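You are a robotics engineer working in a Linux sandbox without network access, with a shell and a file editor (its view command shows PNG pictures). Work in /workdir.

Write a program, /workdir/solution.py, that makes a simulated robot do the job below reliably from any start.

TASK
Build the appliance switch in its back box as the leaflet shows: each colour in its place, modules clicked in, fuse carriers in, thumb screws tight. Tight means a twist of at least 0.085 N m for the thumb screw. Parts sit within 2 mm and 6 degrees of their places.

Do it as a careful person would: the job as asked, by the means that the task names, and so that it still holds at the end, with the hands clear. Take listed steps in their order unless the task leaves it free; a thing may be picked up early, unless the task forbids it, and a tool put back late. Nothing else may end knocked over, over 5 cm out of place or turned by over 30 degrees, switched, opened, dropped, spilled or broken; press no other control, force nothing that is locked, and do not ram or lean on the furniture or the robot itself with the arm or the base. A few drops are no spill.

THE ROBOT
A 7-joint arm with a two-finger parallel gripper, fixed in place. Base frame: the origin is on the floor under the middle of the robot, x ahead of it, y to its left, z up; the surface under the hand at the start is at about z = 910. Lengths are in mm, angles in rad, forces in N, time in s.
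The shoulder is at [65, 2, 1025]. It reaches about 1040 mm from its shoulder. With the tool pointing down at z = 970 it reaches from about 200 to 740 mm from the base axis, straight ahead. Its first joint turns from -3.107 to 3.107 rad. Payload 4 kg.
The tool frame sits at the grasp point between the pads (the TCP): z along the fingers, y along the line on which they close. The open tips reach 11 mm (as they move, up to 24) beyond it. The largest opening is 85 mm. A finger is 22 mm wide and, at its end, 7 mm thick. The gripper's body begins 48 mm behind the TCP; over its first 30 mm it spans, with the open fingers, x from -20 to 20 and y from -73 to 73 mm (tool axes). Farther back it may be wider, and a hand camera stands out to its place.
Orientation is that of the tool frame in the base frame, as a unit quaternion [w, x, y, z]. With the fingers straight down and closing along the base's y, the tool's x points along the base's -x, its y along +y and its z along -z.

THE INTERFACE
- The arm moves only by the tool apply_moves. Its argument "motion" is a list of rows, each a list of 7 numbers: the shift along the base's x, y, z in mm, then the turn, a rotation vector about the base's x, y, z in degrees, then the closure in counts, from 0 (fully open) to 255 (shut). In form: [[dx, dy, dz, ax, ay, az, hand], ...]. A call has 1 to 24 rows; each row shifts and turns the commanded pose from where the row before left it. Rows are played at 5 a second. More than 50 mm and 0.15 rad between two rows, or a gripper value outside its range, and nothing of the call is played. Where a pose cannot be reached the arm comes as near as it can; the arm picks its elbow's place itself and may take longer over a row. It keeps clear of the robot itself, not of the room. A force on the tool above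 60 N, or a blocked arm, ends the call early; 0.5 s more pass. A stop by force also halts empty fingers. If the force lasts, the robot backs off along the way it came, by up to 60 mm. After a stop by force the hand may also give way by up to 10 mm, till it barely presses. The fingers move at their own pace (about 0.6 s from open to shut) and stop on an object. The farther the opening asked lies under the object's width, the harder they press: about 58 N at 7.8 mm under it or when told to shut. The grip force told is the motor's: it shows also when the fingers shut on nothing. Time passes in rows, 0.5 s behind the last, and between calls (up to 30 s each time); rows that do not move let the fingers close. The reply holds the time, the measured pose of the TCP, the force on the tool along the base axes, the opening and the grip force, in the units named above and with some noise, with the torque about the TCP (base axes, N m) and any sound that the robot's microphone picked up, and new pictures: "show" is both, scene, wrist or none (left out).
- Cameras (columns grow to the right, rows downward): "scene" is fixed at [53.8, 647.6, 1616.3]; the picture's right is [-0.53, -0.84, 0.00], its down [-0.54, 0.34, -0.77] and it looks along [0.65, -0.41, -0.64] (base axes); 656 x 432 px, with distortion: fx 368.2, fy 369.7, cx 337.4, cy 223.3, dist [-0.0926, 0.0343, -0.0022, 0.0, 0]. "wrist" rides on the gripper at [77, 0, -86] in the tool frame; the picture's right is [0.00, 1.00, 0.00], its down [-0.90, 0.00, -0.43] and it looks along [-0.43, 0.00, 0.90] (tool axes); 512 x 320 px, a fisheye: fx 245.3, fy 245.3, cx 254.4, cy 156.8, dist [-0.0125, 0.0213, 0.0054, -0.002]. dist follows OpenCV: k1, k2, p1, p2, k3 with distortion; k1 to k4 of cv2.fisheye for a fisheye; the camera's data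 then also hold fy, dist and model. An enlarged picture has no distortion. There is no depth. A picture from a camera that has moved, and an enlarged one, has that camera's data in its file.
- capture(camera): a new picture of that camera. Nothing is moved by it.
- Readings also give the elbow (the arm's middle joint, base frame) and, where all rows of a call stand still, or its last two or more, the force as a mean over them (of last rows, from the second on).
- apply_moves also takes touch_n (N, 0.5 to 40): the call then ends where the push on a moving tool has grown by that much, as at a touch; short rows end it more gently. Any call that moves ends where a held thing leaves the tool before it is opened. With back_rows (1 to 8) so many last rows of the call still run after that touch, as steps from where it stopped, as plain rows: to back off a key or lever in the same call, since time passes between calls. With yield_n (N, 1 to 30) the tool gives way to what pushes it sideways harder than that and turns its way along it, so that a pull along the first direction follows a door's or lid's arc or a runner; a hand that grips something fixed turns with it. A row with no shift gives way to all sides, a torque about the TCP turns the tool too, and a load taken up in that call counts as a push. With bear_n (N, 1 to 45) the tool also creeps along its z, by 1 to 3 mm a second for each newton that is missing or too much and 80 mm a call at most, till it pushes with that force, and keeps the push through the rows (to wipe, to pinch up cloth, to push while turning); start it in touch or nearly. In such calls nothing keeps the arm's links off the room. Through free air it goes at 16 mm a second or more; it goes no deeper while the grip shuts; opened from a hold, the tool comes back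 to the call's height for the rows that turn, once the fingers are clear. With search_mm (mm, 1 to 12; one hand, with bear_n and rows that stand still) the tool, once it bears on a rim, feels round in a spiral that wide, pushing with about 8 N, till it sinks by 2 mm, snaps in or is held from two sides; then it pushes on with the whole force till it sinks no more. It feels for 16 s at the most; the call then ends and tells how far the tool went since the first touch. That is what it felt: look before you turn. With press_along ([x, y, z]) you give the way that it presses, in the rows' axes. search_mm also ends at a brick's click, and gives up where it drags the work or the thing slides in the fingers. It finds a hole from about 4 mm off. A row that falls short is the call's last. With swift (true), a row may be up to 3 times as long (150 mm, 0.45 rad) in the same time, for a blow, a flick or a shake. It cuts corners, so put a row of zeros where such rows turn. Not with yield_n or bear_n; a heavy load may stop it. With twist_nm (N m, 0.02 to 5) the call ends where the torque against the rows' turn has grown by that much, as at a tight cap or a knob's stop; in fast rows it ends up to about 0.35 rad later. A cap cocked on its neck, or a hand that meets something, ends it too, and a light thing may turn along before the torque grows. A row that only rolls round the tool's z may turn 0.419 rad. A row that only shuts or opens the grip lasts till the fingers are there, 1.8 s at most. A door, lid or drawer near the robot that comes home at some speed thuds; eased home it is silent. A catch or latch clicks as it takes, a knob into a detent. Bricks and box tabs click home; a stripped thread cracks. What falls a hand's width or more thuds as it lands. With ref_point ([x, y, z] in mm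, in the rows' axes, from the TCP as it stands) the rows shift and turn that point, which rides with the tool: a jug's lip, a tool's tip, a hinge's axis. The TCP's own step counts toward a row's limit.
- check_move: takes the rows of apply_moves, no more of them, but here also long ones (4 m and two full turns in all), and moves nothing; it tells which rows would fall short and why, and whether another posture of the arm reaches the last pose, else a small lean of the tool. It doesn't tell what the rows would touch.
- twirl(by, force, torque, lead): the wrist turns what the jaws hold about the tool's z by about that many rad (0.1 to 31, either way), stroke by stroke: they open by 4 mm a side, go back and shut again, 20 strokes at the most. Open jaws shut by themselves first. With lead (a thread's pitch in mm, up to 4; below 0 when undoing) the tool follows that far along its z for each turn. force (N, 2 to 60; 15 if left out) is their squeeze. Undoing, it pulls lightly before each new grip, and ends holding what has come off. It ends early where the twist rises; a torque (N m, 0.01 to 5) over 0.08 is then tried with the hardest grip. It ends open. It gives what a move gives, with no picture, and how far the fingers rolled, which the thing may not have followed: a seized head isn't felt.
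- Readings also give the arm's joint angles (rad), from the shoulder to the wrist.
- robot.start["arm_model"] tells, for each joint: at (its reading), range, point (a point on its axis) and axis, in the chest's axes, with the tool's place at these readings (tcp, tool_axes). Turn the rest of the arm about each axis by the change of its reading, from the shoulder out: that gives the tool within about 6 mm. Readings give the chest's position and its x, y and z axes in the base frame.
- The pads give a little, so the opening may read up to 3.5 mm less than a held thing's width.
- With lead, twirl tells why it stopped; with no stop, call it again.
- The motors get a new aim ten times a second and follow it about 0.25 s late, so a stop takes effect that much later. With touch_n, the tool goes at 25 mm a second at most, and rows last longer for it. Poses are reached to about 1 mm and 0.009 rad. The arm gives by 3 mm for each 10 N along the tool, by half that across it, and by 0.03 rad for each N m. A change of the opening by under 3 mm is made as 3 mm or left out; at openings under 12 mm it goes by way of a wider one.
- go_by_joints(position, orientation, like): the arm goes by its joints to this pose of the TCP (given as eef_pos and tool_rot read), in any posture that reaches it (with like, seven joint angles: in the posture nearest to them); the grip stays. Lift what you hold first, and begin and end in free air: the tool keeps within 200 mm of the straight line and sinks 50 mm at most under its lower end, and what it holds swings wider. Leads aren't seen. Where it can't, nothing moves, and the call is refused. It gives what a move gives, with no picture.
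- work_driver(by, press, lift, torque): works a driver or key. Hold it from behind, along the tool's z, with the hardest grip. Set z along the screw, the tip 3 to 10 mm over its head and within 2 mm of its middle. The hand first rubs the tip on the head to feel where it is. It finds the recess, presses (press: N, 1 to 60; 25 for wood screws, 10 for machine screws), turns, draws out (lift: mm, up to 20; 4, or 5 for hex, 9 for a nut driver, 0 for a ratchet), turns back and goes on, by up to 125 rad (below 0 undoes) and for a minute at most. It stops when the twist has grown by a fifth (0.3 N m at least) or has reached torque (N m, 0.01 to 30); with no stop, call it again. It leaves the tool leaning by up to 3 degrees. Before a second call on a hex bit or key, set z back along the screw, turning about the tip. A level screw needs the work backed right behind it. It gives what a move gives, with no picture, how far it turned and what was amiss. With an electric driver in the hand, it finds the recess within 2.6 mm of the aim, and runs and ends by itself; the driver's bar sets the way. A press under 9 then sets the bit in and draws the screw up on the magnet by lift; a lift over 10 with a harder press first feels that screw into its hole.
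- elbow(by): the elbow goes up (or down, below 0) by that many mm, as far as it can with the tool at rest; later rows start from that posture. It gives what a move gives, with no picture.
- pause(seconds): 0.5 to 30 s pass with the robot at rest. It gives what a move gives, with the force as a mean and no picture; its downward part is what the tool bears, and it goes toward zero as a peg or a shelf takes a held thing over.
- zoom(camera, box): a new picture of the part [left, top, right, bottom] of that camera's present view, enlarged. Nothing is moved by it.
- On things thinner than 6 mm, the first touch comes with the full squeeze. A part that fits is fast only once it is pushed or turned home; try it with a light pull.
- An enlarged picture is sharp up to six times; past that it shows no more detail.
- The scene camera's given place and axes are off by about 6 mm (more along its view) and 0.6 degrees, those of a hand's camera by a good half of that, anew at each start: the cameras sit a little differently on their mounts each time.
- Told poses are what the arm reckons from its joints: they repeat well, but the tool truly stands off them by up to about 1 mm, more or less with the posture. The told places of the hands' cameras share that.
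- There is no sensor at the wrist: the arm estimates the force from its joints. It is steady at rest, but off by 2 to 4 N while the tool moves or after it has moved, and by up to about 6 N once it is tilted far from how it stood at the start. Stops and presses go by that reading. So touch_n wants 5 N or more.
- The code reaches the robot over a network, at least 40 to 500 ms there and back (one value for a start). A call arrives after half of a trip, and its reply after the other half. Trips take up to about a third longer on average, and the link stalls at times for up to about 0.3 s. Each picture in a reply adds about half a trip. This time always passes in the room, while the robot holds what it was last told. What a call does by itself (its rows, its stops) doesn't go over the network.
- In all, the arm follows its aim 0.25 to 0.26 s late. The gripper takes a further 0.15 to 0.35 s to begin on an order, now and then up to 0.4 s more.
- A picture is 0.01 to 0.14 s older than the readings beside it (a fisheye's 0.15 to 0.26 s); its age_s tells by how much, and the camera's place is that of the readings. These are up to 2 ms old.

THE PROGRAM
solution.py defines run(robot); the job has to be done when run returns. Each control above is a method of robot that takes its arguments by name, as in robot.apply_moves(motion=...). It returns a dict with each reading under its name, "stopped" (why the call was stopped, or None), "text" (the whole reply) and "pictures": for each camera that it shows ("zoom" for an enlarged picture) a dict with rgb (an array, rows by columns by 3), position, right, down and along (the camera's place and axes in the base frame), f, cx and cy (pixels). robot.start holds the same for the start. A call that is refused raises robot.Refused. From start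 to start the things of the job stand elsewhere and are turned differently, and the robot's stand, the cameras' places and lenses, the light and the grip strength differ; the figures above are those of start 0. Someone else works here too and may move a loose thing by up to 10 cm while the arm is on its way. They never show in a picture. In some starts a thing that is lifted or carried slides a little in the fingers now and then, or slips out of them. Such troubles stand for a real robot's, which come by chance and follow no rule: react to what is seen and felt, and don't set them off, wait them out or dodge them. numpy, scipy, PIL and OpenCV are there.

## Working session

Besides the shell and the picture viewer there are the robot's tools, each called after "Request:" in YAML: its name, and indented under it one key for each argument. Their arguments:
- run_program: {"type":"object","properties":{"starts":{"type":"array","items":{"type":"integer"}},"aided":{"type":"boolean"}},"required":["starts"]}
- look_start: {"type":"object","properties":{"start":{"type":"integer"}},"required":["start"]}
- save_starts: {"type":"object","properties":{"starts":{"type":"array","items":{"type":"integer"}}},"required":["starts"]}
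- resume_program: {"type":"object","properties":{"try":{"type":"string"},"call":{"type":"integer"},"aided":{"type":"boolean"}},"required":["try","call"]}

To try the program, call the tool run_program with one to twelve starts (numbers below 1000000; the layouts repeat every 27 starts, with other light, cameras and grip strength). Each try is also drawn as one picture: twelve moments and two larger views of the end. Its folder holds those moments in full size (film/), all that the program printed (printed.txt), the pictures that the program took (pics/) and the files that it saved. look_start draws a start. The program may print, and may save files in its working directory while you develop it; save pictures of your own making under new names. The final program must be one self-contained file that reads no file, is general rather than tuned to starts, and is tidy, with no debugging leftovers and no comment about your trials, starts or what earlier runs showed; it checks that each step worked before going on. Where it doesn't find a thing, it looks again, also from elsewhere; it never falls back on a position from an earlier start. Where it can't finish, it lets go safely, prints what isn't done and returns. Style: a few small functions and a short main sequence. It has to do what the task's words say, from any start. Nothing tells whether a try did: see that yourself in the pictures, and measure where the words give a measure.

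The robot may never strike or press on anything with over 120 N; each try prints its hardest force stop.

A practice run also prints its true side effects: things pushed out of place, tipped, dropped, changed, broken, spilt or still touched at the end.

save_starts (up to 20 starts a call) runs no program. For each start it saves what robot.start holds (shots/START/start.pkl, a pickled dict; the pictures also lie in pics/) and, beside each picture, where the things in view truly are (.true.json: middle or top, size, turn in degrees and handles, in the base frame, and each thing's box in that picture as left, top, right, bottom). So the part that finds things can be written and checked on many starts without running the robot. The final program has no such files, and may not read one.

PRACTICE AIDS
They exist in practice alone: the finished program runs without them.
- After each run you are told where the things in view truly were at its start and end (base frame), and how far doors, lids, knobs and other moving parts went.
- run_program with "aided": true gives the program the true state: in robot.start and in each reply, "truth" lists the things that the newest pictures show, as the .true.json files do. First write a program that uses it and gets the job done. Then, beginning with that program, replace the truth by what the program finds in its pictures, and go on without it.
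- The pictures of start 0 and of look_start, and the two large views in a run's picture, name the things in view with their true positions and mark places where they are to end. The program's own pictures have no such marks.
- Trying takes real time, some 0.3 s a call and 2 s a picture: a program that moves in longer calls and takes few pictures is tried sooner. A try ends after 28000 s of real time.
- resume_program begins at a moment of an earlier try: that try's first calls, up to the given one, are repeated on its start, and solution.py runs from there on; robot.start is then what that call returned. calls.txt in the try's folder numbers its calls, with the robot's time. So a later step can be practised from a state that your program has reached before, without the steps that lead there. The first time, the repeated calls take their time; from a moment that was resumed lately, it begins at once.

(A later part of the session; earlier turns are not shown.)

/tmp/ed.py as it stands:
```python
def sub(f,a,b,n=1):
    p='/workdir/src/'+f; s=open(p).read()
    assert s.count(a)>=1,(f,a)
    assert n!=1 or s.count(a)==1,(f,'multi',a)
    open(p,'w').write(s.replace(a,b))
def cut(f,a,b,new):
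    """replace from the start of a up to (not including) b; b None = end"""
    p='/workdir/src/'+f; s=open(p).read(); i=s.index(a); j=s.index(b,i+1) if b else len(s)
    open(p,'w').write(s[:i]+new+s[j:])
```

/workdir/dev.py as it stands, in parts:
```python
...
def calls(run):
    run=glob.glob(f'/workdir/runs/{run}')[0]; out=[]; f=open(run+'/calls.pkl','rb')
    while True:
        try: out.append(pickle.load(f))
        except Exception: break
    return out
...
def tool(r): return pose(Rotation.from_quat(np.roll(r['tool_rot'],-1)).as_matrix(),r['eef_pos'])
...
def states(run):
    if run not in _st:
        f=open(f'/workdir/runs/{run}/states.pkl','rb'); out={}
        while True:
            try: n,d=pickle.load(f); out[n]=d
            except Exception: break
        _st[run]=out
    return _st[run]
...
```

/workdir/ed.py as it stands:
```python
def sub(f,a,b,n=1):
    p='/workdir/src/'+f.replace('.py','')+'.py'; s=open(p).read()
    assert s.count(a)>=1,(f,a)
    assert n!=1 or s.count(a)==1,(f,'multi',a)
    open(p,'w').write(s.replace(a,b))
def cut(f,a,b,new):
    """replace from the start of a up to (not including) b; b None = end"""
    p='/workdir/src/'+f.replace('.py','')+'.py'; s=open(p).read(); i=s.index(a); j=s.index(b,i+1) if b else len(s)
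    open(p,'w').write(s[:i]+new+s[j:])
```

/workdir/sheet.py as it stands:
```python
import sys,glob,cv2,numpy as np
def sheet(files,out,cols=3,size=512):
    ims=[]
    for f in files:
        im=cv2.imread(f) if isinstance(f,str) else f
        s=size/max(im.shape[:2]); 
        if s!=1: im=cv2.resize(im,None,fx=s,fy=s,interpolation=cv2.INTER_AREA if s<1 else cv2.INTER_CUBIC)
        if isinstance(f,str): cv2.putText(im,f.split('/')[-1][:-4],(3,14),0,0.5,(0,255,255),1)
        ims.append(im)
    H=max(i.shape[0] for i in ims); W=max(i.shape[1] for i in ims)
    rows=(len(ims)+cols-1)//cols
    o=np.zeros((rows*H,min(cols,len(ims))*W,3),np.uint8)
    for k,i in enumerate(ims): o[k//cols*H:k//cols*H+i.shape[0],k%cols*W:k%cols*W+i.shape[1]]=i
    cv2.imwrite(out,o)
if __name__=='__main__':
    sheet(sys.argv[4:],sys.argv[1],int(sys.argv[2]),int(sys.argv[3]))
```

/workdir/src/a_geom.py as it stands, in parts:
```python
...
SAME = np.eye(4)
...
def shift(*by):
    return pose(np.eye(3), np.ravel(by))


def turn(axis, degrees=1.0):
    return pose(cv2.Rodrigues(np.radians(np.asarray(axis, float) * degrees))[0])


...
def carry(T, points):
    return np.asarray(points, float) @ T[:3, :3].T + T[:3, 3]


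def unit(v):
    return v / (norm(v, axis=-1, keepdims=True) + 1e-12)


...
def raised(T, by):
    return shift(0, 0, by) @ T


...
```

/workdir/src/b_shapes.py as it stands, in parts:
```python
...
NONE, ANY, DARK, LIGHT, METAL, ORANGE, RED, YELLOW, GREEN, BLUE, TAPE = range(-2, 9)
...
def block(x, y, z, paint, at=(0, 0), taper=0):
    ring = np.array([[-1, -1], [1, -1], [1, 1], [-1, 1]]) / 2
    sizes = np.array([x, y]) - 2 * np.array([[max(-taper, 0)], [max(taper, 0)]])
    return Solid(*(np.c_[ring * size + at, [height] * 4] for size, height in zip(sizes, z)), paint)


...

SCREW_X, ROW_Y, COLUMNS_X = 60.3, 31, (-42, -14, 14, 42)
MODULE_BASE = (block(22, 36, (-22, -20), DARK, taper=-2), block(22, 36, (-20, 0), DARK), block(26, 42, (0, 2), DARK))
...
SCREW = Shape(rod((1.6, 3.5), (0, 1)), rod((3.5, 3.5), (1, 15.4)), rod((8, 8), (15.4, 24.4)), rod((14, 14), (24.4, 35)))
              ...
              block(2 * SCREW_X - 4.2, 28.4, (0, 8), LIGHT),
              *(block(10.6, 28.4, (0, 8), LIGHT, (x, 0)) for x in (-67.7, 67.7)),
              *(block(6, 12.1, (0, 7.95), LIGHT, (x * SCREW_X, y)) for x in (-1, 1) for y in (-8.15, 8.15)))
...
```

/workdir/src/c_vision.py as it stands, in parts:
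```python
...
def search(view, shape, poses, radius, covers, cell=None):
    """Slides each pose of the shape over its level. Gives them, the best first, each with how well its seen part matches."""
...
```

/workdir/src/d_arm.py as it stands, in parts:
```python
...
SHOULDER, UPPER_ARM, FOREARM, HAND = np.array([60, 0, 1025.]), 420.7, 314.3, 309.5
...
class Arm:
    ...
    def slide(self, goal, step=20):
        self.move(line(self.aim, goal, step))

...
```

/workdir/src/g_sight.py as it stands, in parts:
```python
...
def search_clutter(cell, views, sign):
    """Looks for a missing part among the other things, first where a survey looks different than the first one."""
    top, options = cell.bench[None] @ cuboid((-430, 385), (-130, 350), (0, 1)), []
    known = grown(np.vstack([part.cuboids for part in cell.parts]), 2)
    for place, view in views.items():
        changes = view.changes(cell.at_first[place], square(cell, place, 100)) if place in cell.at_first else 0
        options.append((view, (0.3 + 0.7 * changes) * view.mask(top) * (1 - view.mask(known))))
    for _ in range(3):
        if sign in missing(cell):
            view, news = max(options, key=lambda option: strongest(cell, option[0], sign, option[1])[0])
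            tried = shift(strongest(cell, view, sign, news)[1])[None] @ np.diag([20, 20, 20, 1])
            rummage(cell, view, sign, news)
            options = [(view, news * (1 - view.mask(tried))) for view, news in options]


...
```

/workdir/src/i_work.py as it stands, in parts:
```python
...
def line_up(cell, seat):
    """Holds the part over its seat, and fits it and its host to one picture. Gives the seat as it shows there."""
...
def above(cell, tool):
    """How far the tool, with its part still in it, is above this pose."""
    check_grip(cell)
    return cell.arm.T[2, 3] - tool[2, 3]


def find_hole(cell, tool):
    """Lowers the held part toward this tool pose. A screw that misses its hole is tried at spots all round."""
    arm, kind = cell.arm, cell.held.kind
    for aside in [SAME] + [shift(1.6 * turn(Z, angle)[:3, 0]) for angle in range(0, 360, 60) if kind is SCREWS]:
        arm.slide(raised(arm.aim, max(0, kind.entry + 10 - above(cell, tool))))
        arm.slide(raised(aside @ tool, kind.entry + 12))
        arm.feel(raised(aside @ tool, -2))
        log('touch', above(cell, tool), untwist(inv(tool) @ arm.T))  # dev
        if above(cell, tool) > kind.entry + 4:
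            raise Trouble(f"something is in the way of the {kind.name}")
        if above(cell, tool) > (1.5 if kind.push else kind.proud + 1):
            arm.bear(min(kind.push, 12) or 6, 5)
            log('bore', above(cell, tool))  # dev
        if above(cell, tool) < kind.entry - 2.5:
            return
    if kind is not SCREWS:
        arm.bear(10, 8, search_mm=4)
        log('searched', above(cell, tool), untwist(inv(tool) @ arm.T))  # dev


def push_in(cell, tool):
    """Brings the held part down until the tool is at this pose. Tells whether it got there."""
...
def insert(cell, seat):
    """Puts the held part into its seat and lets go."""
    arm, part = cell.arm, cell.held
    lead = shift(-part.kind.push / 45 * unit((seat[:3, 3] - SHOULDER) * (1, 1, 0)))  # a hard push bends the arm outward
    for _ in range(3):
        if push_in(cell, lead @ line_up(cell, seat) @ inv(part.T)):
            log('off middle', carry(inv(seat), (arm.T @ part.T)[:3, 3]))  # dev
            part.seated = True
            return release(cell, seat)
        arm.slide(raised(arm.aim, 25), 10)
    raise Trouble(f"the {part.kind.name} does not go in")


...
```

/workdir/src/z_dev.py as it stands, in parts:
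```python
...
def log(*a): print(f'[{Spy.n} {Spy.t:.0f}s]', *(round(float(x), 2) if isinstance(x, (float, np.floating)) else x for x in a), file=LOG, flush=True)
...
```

```bash
cd /workdir && cat > /tmp/sc.py <<'EOF'
import re,glob,sys
for R in sorted(glob.glob('/workdir/runs/'+sys.argv[1]+'_*')):
    on=False; out=''
    for l in open(R+'/log.txt'):
        if ']    .' in l: continue
        t=l.split('] ',1)[-1].strip()
        if t.startswith('take'): on='screw' in t
        if not on: continue
        if t.startswith('in hand'): out+='\n   hand '+re.sub(r'\s+',' ',t[8:])
        elif t.startswith(('touch','bore','screw felt')): out+=' '+t.split()[0][0]+(t.split()[1] if not t.startswith('screw') else t.split()[2])
        elif t.startswith('off middle'): out+=' off'+re.sub(r'\s+',' ',t[11:])
        elif t.startswith('TROUBLE'): out+=' !!'+t[8:40]
    print(R[-2:],out)
EOF
python3 /tmp/sc.py 023
```

```text
81 
   hand [ 0.19 -0.01 -0.16] [ 0.02 -0.02 -0.02] 0.74 t15.13 b15.03 t15.23 b15.23 t7.03 b7.13 off[2.01 0.52 7.92] s7.6 s4.6 !!the move was stopped: stopped in
   hand [0.24 0.08 0.12] [ 0.02 -0.33 0.02] 0.77 t5.15 off[-0.15 0.14 5.07] s4.5
82 
   hand [ 0.15 -0.18 -0.17] [ 0.1 0.51 -0.1 ] 0.65 t6.94 b6.94 off[-0.11 -0.87 7.2 ] s7.5 s4.6
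   hand [-0.19 -0.07 -0.23] [-0.02 1.15 0.01] 0.8 t4.5 off[-0.89 -0.49 4.67] s4.7
83 
   hand [ 0.25 -0.01 -0.01] [ 0.05 0.88 -0.03] 0.79 t6.99 b6.89 off[ 0.94 -1.01 7.06] s8.0 s8.2 s4.7
   hand [ 0.43 0.02 -0. ] [-0.06 0.14 0.06] 0.8 t3.86 off[-0.15 1.14 3.87] s4.5
84 
   hand [ 0.05 -0.02 -0.61] [ 0.05 0.51 -0.05] 0.77 t15.1 b15.0 t4.3 off[0.44 0.32 5. ] s4.5
   hand [ 0.34 -0.11 -0.04] [ 0.05 0.59 -0.04] 0.82 t4.92 off[-0.03 -0.04 4.62] s4.8
85 
   hand [0.49 0.05 0.08] [ 0.02 0.36 -0.02] 0.8 t5.36 off[0.14 0.2 5.47] s4.4
   hand [ 0.47 -0.01 -0.13] [ 0.07 0.14 -0.07] 0.82 t15.23 b15.13 t15.53 b15.43 t15.43 b15.33 t15.43 b15.33 t15.23 b15.13 t4.23 off[0.85 1.14 3.75] s4.4
86 
   hand [ 0.23 -0.05 -0.32] [ 0.01 0.56 -0.01] 0.84 t7.29 b7.19 off[1.36 0.29 7.54] s7.8 s4.6
   hand [ 0.13 -0.09 0.24] [ 0.04 0.54 -0.02] 0.82 t4.73 off[-0.8 0.71 4.61] s4.6
87 
   hand [ 0.61 -0.2 -0.21] [ 0.07 0.84 -0.07] 0.71 t7.22 b7.12 off[ 0.44 -0.57 7.43] s7.7 s4.5
   hand [ 0.47 -0.13 -0.22] [ 0.02 0.36 -0.02] 0.84 t15.33 b15.33 t15.63 b15.53 t15.53 b15.43 t15.23 b15.13 t15.33 b15.13 t4.53 off[-1.27 0.56 5.02] s4.6
88 
   hand [ 0.87 -0.19 -1.1 ] [ 0.06 -1.98 -0.06] 0.77 t4.79 off[-0.39 0.68 5.11] s4.6
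   hand [ 0.16 -0.07 -0.07] [ 0.03 0.93 -0.01] 0.84 t4.94 off[0.07 0.31 4.74] s4.7
89 
   hand [ 0.31 -0.01 -0.48] [ 0.01 0.36 -0. ] 0.81 t4.24 off[ 0.13 -0.01 4.6 ] s4.4
   hand [ 0.46 0.08 -0.42] [-0.07 0.36 0.07] 0.81 t15.52 b15.32 t15.22 b15.12 t15.22 b15.12 t15.02 b14.92 t15.02 b14.92 t4.22 off[-0.4 1.01 4.3 ] s4.4
90 
   hand [ 0.16 -0.1 0.47] [ 0.03 0.5 -0.02] 0.77 t7.11 b4.81 off[0.04 0.98 4.75] s4.5
   hand [ 0.29 -0.13 0.45] [ 0.04 0.67 -0.02] 0.76 t15.55 b15.55 t15.25 b15.15 t15.25 b15.35 t15.45 b15.35 t15.15 b15.05 t4.45 off[-0.67 0.96 4.51] s4.6
91 
   hand [ 0.59 -0.05 -0.18] [ 0.01 0.57 -0.01] 0.84 t4.42 off[0.02 0.55 4.77] s4.1
   hand [ 0.4 -0.1 0.12] [-0.02 -0.22 0.02] 0.82 t15.69 b15.59 t14.99 b7.79 off[-1.82 0.59 7.4 ] s7.3 !!the thumb screw does not stand i !!the thumb screw lay where it cou
   hand [ 0.12 -0.17 -0.13] [ 0.01 0.19 -0.01] 0.85 t15.26 b15.26 t4.66 off[-0.08 0.44 4.55] s4.1
93 
   hand [ 0.57 0. -0.33] [-0.03 0.85 0.03] 0.73 t7.14 b7.04 off[-0.02 -0.66 7.25] s7.7 s4.7
   hand [ 0.42 -0.12 -0.13] [ 0.01 0.41 -0.02] 0.85 t15.41 b7.21 off[-1.19 0.78 6.88] s4.7
```

```bash
cd /workdir && cat > /tmp/sc2.py <<'EOF'
from dev import *
import re
def vec(s): return np.array(s.split(),float)
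for R in sorted(glob.glob('/workdir/runs/'+sys.argv[1]+'_*')):
    R=os.path.basename(R); S=states(R); C={n:r for n,_,_,r in calls(R)}; on=False; out=''
    for l in open(f'runs/{R}/log.txt'):
        if ']    .' in l or l[0]!='[': continue
        n=int(l[1:].split()[0]); t=l.split('] ',1)[-1].strip()
        if t.startswith('take'): on='screw' in t
        if not on: continue
        if t.startswith('in hand'):
            d=S[n]; B=d['bench']; v=[vec(x) for x in re.findall(r'\[([^\]]*)\]',t)]; H=d['held'][1]
            M=turn(v[1])@H; M=shift(carry(H,SCREW.middle)+v[0]-carry(M,SCREW.middle))@M
            tip0=carry(inv(B)@d['T'],H[:3,3]); tip=carry(inv(B)@d['T'],M[:3,3]); side=np.sign(tip[0]); z=(inv(B)@d['T'])[:3,2]; c=(inv(B)@d['T'])[:3,0]
            Rz=(inv(B)@d['T']@H)[:3,:3]
            out+=f"\n  {'R' if side>0 else 'L'} z{z.round(1)} cam{'UP' if c[2]>0 else 'DN'} dtip{(tip-tip0).round(1)[:2]}"
        elif t.startswith('host'):
            out+=f" host{(Rz@vec(re.findall(r'\[([^\]]*)\]',t)[0])[:3]).round(1)[:2]}"
        elif t.startswith('touch'):
            p=carry(inv(B)@tool(C[n]),M[:3,3])-(side*SCREW_X,0,0); h=float(t.split()[1])
            out+=f" {'x' if h>12 else 'o' if h<6 else 'l'}({p[0]:.1f},{p[1]:.1f})"
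    print(R[-2:],out)
EOF
sed -i "s/out+=f\" host{(Rz@vec(re.findall(r'\\\\\[(\[^\\\\\]\]\*)\\\\\]',t)\[0\])\[:3\]).round(1)\[:2\]}\"/hv=vec(t.split('[')[1].split(']')[0]); out+=f\" host{(Rz@hv[:3]).round(1)[:2]}\"/" /tmp/sc2.py; ./rx /tmp/sc2.py 023
```

```text
81 
  L z[ 0.6  0.4 -0.7] camDN dtip[-0.2 -0.1] host[0.6 0.7] x(1.2,0.4) x(0.7,2.0) l(-0.5,1.1)
  R z[-0.7 -0.1 -0.7] camUP dtip[-0.2  0. ] host[0.4 0.7] o(0.1,0.2)
82 
  L z[ 0.6  0.3 -0.7] camDN dtip[-0.2 -0.4] host[0.6 0.8] l(0.8,0.2)
  R z[-0.4  0.3 -0.9] camDN dtip[ 0.3 -0.1] host[0.3 1. ] o(0.0,1.0)
83 
  L z[ 0.4  0.2 -0.9] camDN dtip[-0.4 -0.3] host[-0.1  1.4] l(0.4,1.0)
  R z[-0.7 -0.1 -0.7] camDN dtip[0.3 0. ] host[ 0.  -0.1] o(1.1,0.3)
84 
  L z[ 0.6  0.4 -0.7] camDN dtip[-0.5 -0.3] host[0.6 0.2] x(1.3,0.3) o(-0.5,0.2)
  R z[-0.7  0.1 -0.7] camDN dtip[0.5 0. ] host[-1.2  0.2] o(-0.0,0.0)
85 
  L z[ 0.6  0.4 -0.7] camDN dtip[-0.4 -0.2] host[-0.2  0.5] o(-0.2,0.0)
  R z[-0.7 -0.1 -0.7] camDN dtip[0.5 0.1] host[-0.3  0.3] x(-0.3,-0.0) x(-0.4,1.5) x(-1.9,1.4) x(-1.5,-0.5) x(0.1,-2.2) o(1.3,-0.6)
86 
  L z[ 0.7  0.1 -0.7] camDN dtip[-0.5 -0.1] host[-0.   1.2] l(-0.6,1.3)
  R z[-0.5  0.1 -0.9] camDN dtip[0.2 0.1] host[0.8 0.6] o(0.8,0.7)
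87 
  L z[ 0.6  0.4 -0.7] camDN dtip[-0.6 -0.6] host[0.7 0.5] l(0.2,0.5)
  R z[-0.6  0.4 -0.7] camDN dtip[ 0.6 -0.2] host[-0.1  1.4] x(-0.4,1.2) x(-0.1,3.1) x(-1.7,2.4) x(-1.4,0.3) x(-1.2,-0.2) o(1.1,0.8)
88 
  L z[-0.5 -0.5 -0.7] camDN dtip[0.3 0.7] host[-0.3  0.4] o(0.1,0.8)
  R z[-0.5  0.1 -0.9] camDN dtip[0.5 0. ] host[0.4 0.8] o(0.3,-0.1)
89 
  L z[-0.5  0.5 -0.7] camDN dtip[ 0.4 -0.5] host[0.7 0.4] o(-0.1,-0.1)
  R z[-0.7  0.1 -0.7] camDN dtip[ 0.7 -0.2] host[0.4 0.3] x(-0.6,0.4) x(0.3,1.3) x(-1.3,1.3) x(-1.4,-0.6) x(0.0,-1.6) o(1.1,0.2)
90 
  L z[ 0.4  0.3 -0.9] camDN dtip[ 0.  -0.1] host[-0.3  0.1] l(-0.3,-0.0)
  R z[-0.4  0.2 -0.9] camDN dtip[0.3 0. ] host[0.1 0.4] x(-0.7,0.2) x(0.0,2.0) x(-1.7,1.3) x(-1.7,-0.0) x(0.4,-1.5) o(1.2,0.1)
91 
  L z[ 0.7  0.1 -0.7] camDN dtip[-0.7 -0.2] host[0.  0.3] o(-0.5,-0.1)
  R z[-0.7  0.1 -0.7] camDN dtip[0.1 0.1] host[-0.5  0.9] x(-1.1,0.6) x(0.8,1.9)
  R z[-0.7  0.1 -0.7] camDN dtip[0.3 0.1] host[-0.6  1. ] x(-1.3,0.9) o(0.5,0.0)
93 
  L z[ 0.6  0.4 -0.7] camDN dtip[-0.8 -0.4] host[0.5 0.3] l(0.6,-0.2)
  R z[-0.7  0.1 -0.7] camDN dtip[0.5 0. ] host[0.4 1.4] x(0.7,2.2)
```

```bash
cd /workdir && cat > /tmp/sc3.py <<'EOF'
from dev import *
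import re
from scipy.optimize import minimize
from scipy.special import expit
def vec(s): return np.array(s.split(),float)
D=[]
for R in sorted(sum((glob.glob('/workdir/runs/'+a+'_*') for a in sys.argv[1:]),[])):
    R=os.path.basename(R)
    try: S=states(R)
    except Exception: continue
    C={n:r for n,_,_,r in calls(R)}; on=False; cur=None
    for l in open(f'runs/{R}/log.txt'):
        if ']    .' in l or l[0]!='[': continue
        n=int(l[1:].split()[0]); t=l.split('] ',1)[-1].strip()
        if t.startswith('take'): on='screw' in t
        if not on: continue
        if t.startswith('in hand') and n in S:
            d=S[n]; B=d['bench']; v=[vec(x) for x in re.findall(r'\[([^\]]*)\]',t)]; H=d['held'][1]
            M=turn(v[1])@H; M=shift(carry(H,SCREW.middle)+v[0]-carry(M,SCREW.middle))@M
            tip0=carry(inv(B)@d['T'],H[:3,3]); tip=carry(inv(B)@d['T'],M[:3,3]); side=np.sign(tip[0]); z=(inv(B)@d['T'])[:3,2]
            Rz=(inv(B)@d['T']@H)[:3,:3]; cur=dict(side=side,u=unit(z[:2]),dtip=(tip-tip0)[:2],obs=[],R=R,rad=unit((B[:3,3]-SHOULDER)@B[:3,:3]*(1,1,0))[:2])
        elif t.startswith('host') and cur:
            cur['host']=(Rz@vec(t.split('[')[1].split(']')[0])[:3])[:2]; 
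            if norm(cur['dtip'])<2: D.append(cur)
        elif t.startswith('touch') and cur:
            p=carry(inv(B)@tool(C[n]),M[:3,3])-(side*SCREW_X,0,0); h=float(t.split()[1])
            if h<17: cur['obs'].append((p[:2],h<12))
D=[d for d in D if d['obs']]; print(len(D),'first misses',sum(not d['obs'][0][1] for d in D))
g=np.stack(np.meshgrid(*[np.linspace(-3,3,41)]*2),-1).reshape(-1,2); w=np.exp(-(g*g).sum(1)/2); w/=w.sum()
def mean(d,x): return x[0]*d['host']+x[1]*d['dtip']+x[2]*d['u']+x[3]*np.array([0,1])+x[4]*np.array([1,0])+x[5]*d['side']*np.array([1,0])
def nll(x,mask):
    x=x*mask; s=0
    for d in D:
        H=mean(d,x)+abs(x[6])*g; L=w.copy()
        for p,hit in d['obs']:
            q=0.01+0.98*expit((x[7]-norm(H-p,axis=1))/0.12); L*=q if hit else 1-q
        s-=np.log(L.sum())
    return s
for mask in ([1]*8,[1,0,1,0,0,0,1,1],[1,1,1,0,0,0,1,1],[0,0,1,0,0,0,1,1],[0,0,1,1,0,0,1,1],[1,0,0,0,0,1,1,1],[1,0,1,0,1,0,1,1],[1,0,0,0,0,0,1,1]):
    r=minimize(nll,[.5,0,0,0,0,0,.5,1.3],args=(np.array(mask),),method='BFGS'); print(mask,(r.x*mask).round(2),round(r.fun,1))
print('host,dtip,u,y,x,side,sigma,r')
EOF
./rx /tmp/sc3.py 019 020 021 022 023
```

```text
64 first misses 24
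[1, 1, 1, 1, 1, 1, 1, 1] [ 0.79 -0.13 -0.4  -0.13  0.19  0.73 -0.    1.43] 22.5
[1, 0, 1, 0, 0, 0, 1, 1] [ 0.86  0.   -0.85  0.    0.    0.    0.27  1.29] 30.9
[1, 1, 1, 0, 0, 0, 1, 1] [ 0.84  0.1  -0.8   0.    0.    0.    0.27  1.29] 30.8
[0, 0, 1, 0, 0, 0, 1, 1] [ 0.    0.   -0.97  0.    0.    0.    0.95  2.2 ] 43.8
[0, 0, 1, 1, 0, 0, 1, 1] [ 0.    0.   -0.5   0.73  0.    0.    0.57  1.42] 39.4
[1, 0, 0, 0, 0, 1, 1, 1] [0.75 0.   0.   0.   0.   0.7  0.12 1.18] 29.8
[1, 0, 1, 0, 1, 0, 1, 1] [ 0.8   0.   -0.9   0.    0.17  0.    0.29  1.36] 29.5
[1, 0, 0, 0, 0, 0, 1, 1] [0.55 0.   0.   0.   0.   0.   0.47 1.11] 41.7
host,dtip,u,y,x,side,sigma,r
```

```bash
cd /workdir && cat > /tmp/sn.py <<'EOF'
import re,glob,sys,collections
K=collections.defaultdict(list); snd=collections.Counter()
for R in sorted(glob.glob('/workdir/runs/'+sys.argv[1]+'_*')):
    heard=[]; kind=None
    for l in open(R+'/log.txt'):
        t=l.split('] ',1)[-1].strip()
        if ']    .' in l:
            m=re.search(r'(sound[^|]*|heard[^|]*|felt[^|]*snap[^|]*)',l)
            if m: heard.append(m[1].strip()); snd[re.sub(r'[\d.]+','#',m[1].strip())]+=1
            continue
        if t.startswith('take'): kind=re.match(r'take (\D+)',t)[1].strip(); heard=[]
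        if t.startswith('off middle'): K[kind].append(any('snap' in h or 'click' in h for h in heard))
print({k:(sum(v),len(v)) for k,v in K.items()}); print(snd)
EOF
python3 /tmp/sn.py 023; grep -h "pushed" runs/023_start8[1-3]/log.txt | awk '{print $4, $NF}' | tr '\n' ';'; grep -h -c "pressed" runs/023_start*/log.txt | tr '\n' ' '; grep -h "end, cpu" runs/023_start*/log.txt | tr '\n' ' '
```

```text
{'grid frame': (0, 24), 'red switch': (12, 12), 'blue switch': (12, 12), 'green switch': (12, 12), 'yellow switch': (12, 12), 'fuse module': (48, 48), 'face plate': (0, 12), 'thumb screw': (0, 25), 'fuse carrier': (0, 48)}
Counter({'heard: snap': 96})
-0.72 False;-0.56 False;-1.11 True;-1.24 True;-0.74 True;-1.1 True;-0.13 True;-0.59 True;-0.27 True;-0.33 True;-1.0 False;-0.76 False;-1.27 False;-0.26 False;-0.3 False;-0.67 False;-1.35 True;-1.04 True;-0.72 True;-0.67 True;-0.34 True;-0.54 True;-0.46 True;-0.36 True;-0.39 False;-0.43 False;0.84 False;-0.35 False;-0.64 False;-0.34 False;-1.02 True;-0.84 True;-0.85 True;-0.71 True;-0.45 True;-0.37 True;-0.31 True;-0.58 True;-0.84 False;-0.4 False;0.15 False;-0.56 False;3 4 4 6 3 4 3 4 5 4 5 4 [620 1821s] end, cpu 176.81 [590 1558s] end, cpu 134.35 [596 1593s] end, cpu 135.25 [597 1705s] end, cpu 141.16 [586 1593s] end, cpu 131.31 [575 1444s] end, cpu 126.94 [567 1573s] end, cpu 121.18 [537 1475s] end, cpu 146.96 [600 1532s] end, cpu 140.19 [607 1626s] end, cpu 125.04 [665 1731s] end, cpu 209.69 [616 1626s] end, cpu 139.7 
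```

```bash
cd /workdir && for f in runs/023_start*/log.txt; do grep -v "\]    \." $f | grep -B1 "pressed" | grep -A1 "stands" | grep -v "^--" | cut -c1-110 | paste - - ; done; grep -h "stands" runs/023_start*/log.txt | python3 -c "
import sys,re,collections,numpy as np
K=collections.defaultdict(list)
for l in sys.stdin:
    m=re.search(r'stands (\D+) \[(.*)\] (.*)',l); K[m[1].split()[-1]].append([float(m[2].split()[2]),float(m[3])])
for k,v in K.items(): v=np.array(v); print(k,len(v),'z',np.percentile(v[:,0],[0,10,50,90,100]).round(1),'sup',np.percentile(v[:,1],[0,10,50]).round(2))"
```

```text
[210 453s] stands green switch [-0.46  2.27  2.07 -0.86 -0.89 -0.2 ] 0.7	[212 460s] pressed 0.11
[530 1571s] stands fuse carrier [ 0.26  1.75  9.44 -0.1   1.21  0.2 ] 0.81	[532 1578s] pressed 0.08
[552 1614s] stands fuse carrier [-0.73  1.55  4.36 -0.57 -0.31 -0.24] 0.72	[554 1621s] pressed 0.18
[574 1658s] stands fuse carrier [0.86 2.54 5.84 0.61 0.87 0.58] 0.72	[576 1666s] pressed 0.18
[508 1341s] stands fuse carrier [ 0.64  1.82 12.28 -0.51  0.37 -0.27] 0.72	[510 1347s] pressed -0.17
[183 418s] stands green switch [-0.78  1.83  3.76  0.32  0.18 -0.08] 0.58	[185 423s] pressed 0.57
[528 1411s] stands fuse carrier [ 0.27  1.63  9.06 -0.8   1.33 -0.1 ] 0.83	[530 1417s] pressed -0.3
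[577 1492s] stands fuse carrier [0.27 2.41 5.75 0.49 1.13 0.24] 0.78	[579 1498s] pressed -0.4
[550 1524s] stands fuse carrier [ 0.5   1.56 14.72  1.57  1.64 -0.78] 0.82	[552 1531s] pressed -1.08
[584 1594s] stands fuse carrier [ 0.42  1.77 17.79  1.72  0.94 -1.01] 0.73	[586 1600s] pressed 0.02
[606 1634s] stands fuse carrier [-0.16  0.57  1.82  1.8  -0.51  0.37] 0.69	[608 1641s] pressed -0.18
frame 24 z [-0.7 -0.7  0.   0.5  0.9] sup [0.75 0.77 0.82]
switch 48 z [0.  0.2 0.9 1.7 3.8] sup [0.58 0.66 0.7 ]
module 48 z [-0.9 -0.6  0.7  1.2  1.6] sup [0.65 0.68 0.74]
carrier 48 z [-3.2 -1.6 -0.3  6.8 17.8] sup [0.53 0.6  0.72]
```

```bash
cd /workdir && cat src/c_vision.py; cat build.py
```

```text
# ---------------------------------------------------------------- vision

WOOD = np.array([1.215, 1, 0.77])
COLOURS = (21, 10, 0.46), (0, 12, 0.3), (50, 13, 0.42), (135, 40, 0.17), (233, 15, 0.25), (208, 10, 0.35)
SHIFTS = np.linspace(-1, 1, 41)


def ramp(value, zero, one):
    return np.clip((value - zero) / (one - zero), 0, 1)


def blur(image, sigma):
    return cv2.GaussianBlur(image, (0, 0), sigma)


def camera_pose(picture):
    axes = np.array([picture["right"], picture["down"], picture["along"]]).T
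    return pose(Rotation.from_matrix(axes).as_matrix(), picture["position"])


def wood_colour(rgb):
    hue, saturation, _ = cv2.split(cv2.cvtColor(rgb, cv2.COLOR_RGB2HSV))
    wood = (abs(hue - 31) < 10) & (abs(saturation - 0.37) < 0.14)
    return np.median(rgb[wood], 0) if wood.mean() > 0.05 else 0.48 * WOOD


def paint_maps(rgb):
    """For each pixel, how much it looks like each paint. Greyness and brightness count against the wood's."""
    hue, saturation, value = cv2.split(cv2.cvtColor(rgb, cv2.COLOR_RGB2HSV))
    value = value / wood_colour(rgb)[0]
    wood = np.float32((abs(hue - 30) < 12) & (saturation > 0.1) & (saturation < 0.55) & (value > 0.7))
    warmth = (cv2.blur(wood * saturation, (71, 71)) + 0.07) / (cv2.blur(wood, (71, 71)) + 0.2)
    warm = np.where(abs(hue - 220) < 60, 0.5, 1) * saturation / warmth
    grey = ramp(warm, 0.62, 0.38)
    colours = [ramp(abs((hue - middle + 180) % 360 - 180), width + 3, width - 3)
               * ramp(saturation * value / (value + 0.08), least, least + 0.1) for middle, width, least in COLOURS]
    return np.float32(np.dstack([np.maximum(grey * ramp(value, 1.0, 0.75), ramp(value, 0.33, 0.22)),
                                 grey * ramp(value, 0.55, 0.85), ramp(warm, 0.8, 0.55), *colours]))


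def edge_field(image, faint):
    """The edges of an image as unit vectors at twice their angle, so that both senses agree."""
    gx, gy = (np.atleast_3d(cv2.Sobel(image, -1, *order, scale=1 / 8)) for order in ((1, 0), (0, 1)))
    xx, yy, xy = (gx * gx).sum(-1), (gy * gy).sum(-1), (gx * gy).sum(-1)
    return np.dstack([xx - yy, 2 * xy]) / (xx + yy + faint ** 2)[..., None]


class View:
    """An enlarged picture, with its camera's pose and the cuboids of the hand that is in it."""

    def __init__(self, picture, T, hand, gains):
        self.T, self.hand = T, hand
        self.eye, self.f, self.centre = self.T[:3, 3], picture["f"], np.array([picture["cx"], picture["cy"]])
        self.rgb = blur(np.float32(picture["rgb"] * gains / 255), 0.8)
        self.paints, self.size = paint_maps(self.rgb), np.array(self.rgb.shape[1::-1])

    def project(self, points):
        v = (points - self.eye) @ self.T[:3, :3]
        return v[..., :2] / np.maximum(v[..., 2:], 1) * self.f + self.centre

    def sees(self, points, covers=NOTHING):
        inside = (abs(self.project(points) - self.size / 2) < self.size / 2 - 3).all(-1)
        return inside & ~hidden(np.vstack([self.hand, covers]), self.eye, points)

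    def onto(self, points, height):
        """Where the lines of sight through these points cross a level."""
        return self.eye + (points - self.eye) * (height - self.eye[2]) / (points[..., 2:] - self.eye[2])

    def sample(self, image, points):
        pixels = self.project(points).astype(np.float32)
        return np.dstack([cv2.remap(layer, pixels, None, cv2.INTER_LINEAR, borderMode=cv2.BORDER_REPLICATE)
                          for layer in cv2.split(image)])

    def mask(self, cuboids):
        """The pixels that the cuboids cover."""
        mask = np.zeros(self.rgb.shape[:2], np.float32)
        for C in cuboids:
            corners = self.project(carry(C, list(product((-1, 1), repeat=3)))).round().astype(np.int32)
            cv2.fillConvexPoly(mask, cv2.convexHull(corners), 1)
        return mask

    def fade(self, cuboids):
        """Takes an evenly grey thing out of the metal paint, all but the brighter things on it."""
        inside, tone = self.mask(cuboids) > 0, self.rgb[..., 2]
        if inside.any():
            self.paints[..., METAL] *= 1 - self.mask(grown(cuboids, 2)) * ramp(tone / np.median(tone[inside]), 1.35, 1.1)

    def changes(self, before, corners):
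        """Where the picture differs from an earlier one from about the same place, both showing the four corners."""
        warp = cv2.getPerspectiveTransform(np.float32(before.project(corners)), np.float32(self.project(corners)))
        then = np.log(cv2.warpPerspective(before.rgb, warp, self.size.tolist(), borderMode=cv2.BORDER_REPLICATE) + 0.04)
        now, near = np.log(self.rgb + 0.04), np.ones((5, 5))
        now -= np.median(now - then)
        return ramp(np.maximum(cv2.erode(then, near) - now, now - cv2.dilate(then, near)).max(2), 0.1, 0.25)

    def ground(self, middle, cells, cell, covers=NOTHING):
        """A level grid of points, and at each the paints, whether it is seen, and the edge field."""
        k = np.arange(-cells, cells + 1) * cell
        grid = middle + k[None, :, None] * X + k[:, None, None] * Y
        seen = self.sees(grid, covers).astype(np.float32)
        smooth = max(0.3, 0.45 * cell * self.f / norm(middle - self.eye))
        paints, tones = self.sample(blur(self.paints, smooth), grid), self.sample(blur(self.rgb, smooth), grid)
        edges = edge_field(np.sqrt(tones + 0.02), 0.03) * cv2.erode(seen, np.ones((3, 3)))[..., None]
        return grid, np.dstack([paints * seen[..., None], seen, edges])


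def template(shape, T, view, grid):
    """Weights for the layers of View.ground that favour the shape at this pose, and their mass."""
    rays = (grid - view.eye).reshape(-1, 3) @ T[:3, :3]
    paint = shape.cast(carry(inv(T), view.eye), rays)[0].reshape(grid.shape[:2])
    masks = np.float32(np.dstack([paint == p for p in shape.paints]))
    ring = np.subtract(*(cv2.dilate(np.float32(paint != NONE), np.ones((n, n))) for n in (9, 3)))[..., None]
    edges = edge_field(masks, 0.2) * 1.2
    weights = np.dstack([2 * masks - ring * masks.sum((0, 1)) / ring.sum(), -masks.sum(-1), edges])
    return np.float32(weights), masks.sum(-1) + norm(edges, axis=-1)


def search(view, shape, poses, radius, covers, cell=None):
    """Slides each pose of the shape over its level. Gives them, the best first, each with how well its seen part matches."""
    middles = [carry(T, shape.middle) for T in poses]
    middle, results, cell = np.mean(middles, 0), [], cell or 0.6 + shape.radius / 40
    extent = max(abs(view.onto(carry(T, shape.corners), middle[2]) - middle).max() for T in poses)
    inner, slack = int(extent / cell) + 5, int(radius / cell) + 1
    grid, features = view.ground(middle, inner + slack, cell, covers)
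    layers = cv2.split(features[..., shape.paints + [-3, -2, -1]])
    for T, own_middle in zip(poses, middles):
        weights, mass = template(shape, T, view, grid[slack:-slack, slack:-slack])
        scores = sum(cv2.matchTemplate(*pair, cv2.TM_CCORR) for pair in zip(layers, cv2.split(weights)))
        i, j = np.unravel_index(scores.argmax(), scores.shape)
        moved = view.onto(view.onto(own_middle, middle[2]) + grid[i + inner, j + inner] - middle, own_middle[2])
        seen = layers[-3][i:i + len(mass), j:j + len(mass)]
        results.append((scores[i, j], shift(moved - own_middle) @ T, scores[i, j] / ((mass * (0.1 + seen)).sum() + 1)))
    return [result[1:] for result in sorted(results, key=lambda result: -result[0])]


def edge_marks(view, shape, T, reach, covers):
    """The shape's visible edge points, the picture's direction across each (in mm a pixel), and for
    each of the SHIFTS across it the offset and the strength of the nearest edge of the picture."""
    points, directions = shape.outline(carry(inv(T), view.eye))
    seen = view.sees(carry(T, points), covers)
    points, directions = points[seen], directions[seen]
    if len(points) < 5:
        raise Trouble("it is out of sight")
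    scale = view.f / ((carry(T, shape.middle) - view.eye) @ view.T[:3, 2])
    pixels = view.project(carry(T, points))
    along = unit(view.project(carry(T, points + 0.1 * directions)) - pixels)
    across, k = along[:, ::-1] * [-1, 1], np.arange(-int(reach * scale) - 4, int(reach * scale) + 5)
    probes = pixels[:, None, None] + k[:, None, None] * across[:, None, None] + np.arange(-3, 4, 1.5)[:, None] * along[:, None, None]
    profiles = cv2.remap(view.rgb, probes.reshape(len(points), -1, 2).astype(np.float32), None, cv2.INTER_LINEAR,
                         borderMode=cv2.BORDER_REPLICATE).reshape(len(points), len(k), 5, 3).mean(2)
    slopes = norm(profiles[:, 2:] - profiles[:, :-2], axis=2) / 2
    before, here, after = slopes[:, :-2], slopes[:, 1:-1], slopes[:, 2:]
    contrast = here / np.sqrt(profiles[:, 2:-2].mean(2) + 0.05)
    peak = (here >= before) & (here > after) & (contrast > 0.012)
    offsets = (k[2:-2] + np.clip((before - after) / (2 * (before - 2 * here + after) - 1e-9), -0.5, 0.5)) / scale
    strengths = peak * ramp(contrast, 0.008, 0.06) ** 0.5
    distances = abs(offsets[:, None] - reach * SHIFTS[:, None]) + 0.3 * (1 - strengths[:, None]) + 99 * ~peak[:, None]
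    nearest = np.arange(len(points))[:, None], distances.argmin(2)
    return points, across / scale, offsets[nearest], strengths[nearest]


def fit(views, shape, place, sigma, covers):
    """Finds the x, of about the size sigma, for which the pose place(x) lays the shape's edges on
    the pictures' edges. Gives that pose and the share of the edges that the pictures bear out."""
    found, steps = np.zeros(len(sigma)), np.eye(len(sigma))
    for starts, reach in ((150, 2.5 * max(sigma[:3]) + 1), (20, 2), (1, 1)):
        marks = [edge_marks(view, shape, place(found * sigma), reach, covers) for view in views]
        _, across, offsets, strengths = map(np.vstack, zip(*marks))
        pixels = np.array([np.vstack([view.project(carry(T, mark[0])) for view, mark in zip(views, marks)])
                           for T in (place(x * sigma) for x in (found, *(found + 0.01 * steps)))])
        J = ((pixels[1:] - pixels[0]) * across).sum(-1).T * 100
        x = found + np.random.default_rng(0).normal(size=(starts, len(sigma))) * np.sqrt(np.c_[:starts] / 150)
        for tolerance in np.geomspace(0.3 * reach + 0.4, 0.25 + 0.8 * norm(across[0]), 8):
            moved = (x - found) @ J.T
            nearest = np.arange(len(J)), np.searchsorted(SHIFTS[:-1] * reach, moved)
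            miss = offsets[nearest] - moved
            weights = strengths[nearest] / (1 + (miss / tolerance) ** 2) ** 2
            weighted = 3 * weights[:, None] * J.T
            x += np.linalg.solve(weighted @ J + steps, weighted @ miss[..., None] - x[..., None])[..., 0]
        winner = (weights.sum(1) - (x ** 2).sum(1)).argmax()
        found = x[winner]
    return place(found * sigma), weights[winner].mean()


def refine(views, shape, T, sigma, covers=NOTHING, axes=SAME):
    """The pose fitted to the pictures, free by sigma along and about the axes, and its support."""
    pivot = pose(axes[:3, :3], carry(T, shape.middle))
    rest = inv(pivot) @ T
    return fit(views, shape, lambda x: pivot @ twist(x) @ rest, np.array(sigma, float), covers)


def best(fits):
    return max(fits, key=lambda fit: fit[1], default=(None, 0))


def likeliest(fits):
    """The first of some fits, unless a later one is clearly better borne out."""
    return reduce(lambda first, other: other if other[1] > first[1] + 0.05 else first, fits)
import sys,glob
mode=sys.argv[1] if len(sys.argv)>1 else 'dev'
files=sorted(glob.glob('/workdir/src/[a-y]_*.py'))
s=''.join(open(f).read().rstrip()+'\n\n\n' for f in files)
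if mode=='final': s='\n'.join(l for l in s.split('\n') if not l.endswith('# dev')).rstrip()+'\n'
else: s+=(open(sys.argv[2]).read() if len(sys.argv)>2 else '')+'\n'+open('/workdir/src/z_dev.py').read()
compile(s,'solution.py','exec'); open('/workdir/solution.py','w').write(s); print(mode,len(s.split('\n')),'lines')
```

```bash
cd /workdir && cat > /tmp/e3.py <<'EOF'
from ed import *
sub('b_shapes','SCREW_X, ROW_Y, COLUMNS_X = 60.3, 31, (-42, -14, 14, 42)','SCREW_X, ROW_Y = 60.5, 31')
sub('b_shapes','block(10.6, 28.4, (0, 8), LIGHT, (x, 0)) for x in (-67.7, 67.7)','block(10.4, 28.4, (0, 8), LIGHT, (x, 0)) for x in (-67.8, 67.8)')
sub('i_work','''        arm.slide(raised(arm.aim, max(0, kind.entry + 10 - above(cell, tool))))
        arm.slide(raised(aside @ tool, kind.entry + 12))
''','''        if aside is not SAME:
            arm.slide(raised(arm.aim, 8))
        arm.slide(raised(aside @ tool, kind.entry + 12))
''')
sub('i_work','''    lead = shift(-part.kind.push / 45 * unit((seat[:3, 3] - SHOULDER) * (1, 1, 0)))  # a hard push bends the arm outward
    for _ in range(3):
        if push_in(cell, lead @ line_up(cell, seat) @ inv(part.T)):
''','''    for _ in range(3):
        tool = line_up(cell, seat) @ inv(part.T)
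        stray = part.kind.push / 45 * unit(seat[:3, 3] - SHOULDER) + tool[:3, 2]  # of an arm that pushes, or is slanted
        if push_in(cell, shift(-stray * (1, 1, 0)) @ tool):
''')
EOF
./rx /tmp/e3.py; grep -n COLUMNS_X src/*.py; (echo "PLANS = [({0,1,3,5,7,9}, 10), ({10,11,12,13,14,15,16}, 17), ({11,12,13,14,15,16}, 17)]"; cat inj.py) > /tmp/extra.py; python3 build.py dev /tmp/extra.py; rm -rf old/src_024; cp -r src old/src_024; python3 oracle.py 4
```

```text
dev 1772 lines
4 None hops 32 sim 767 cpu 25
```

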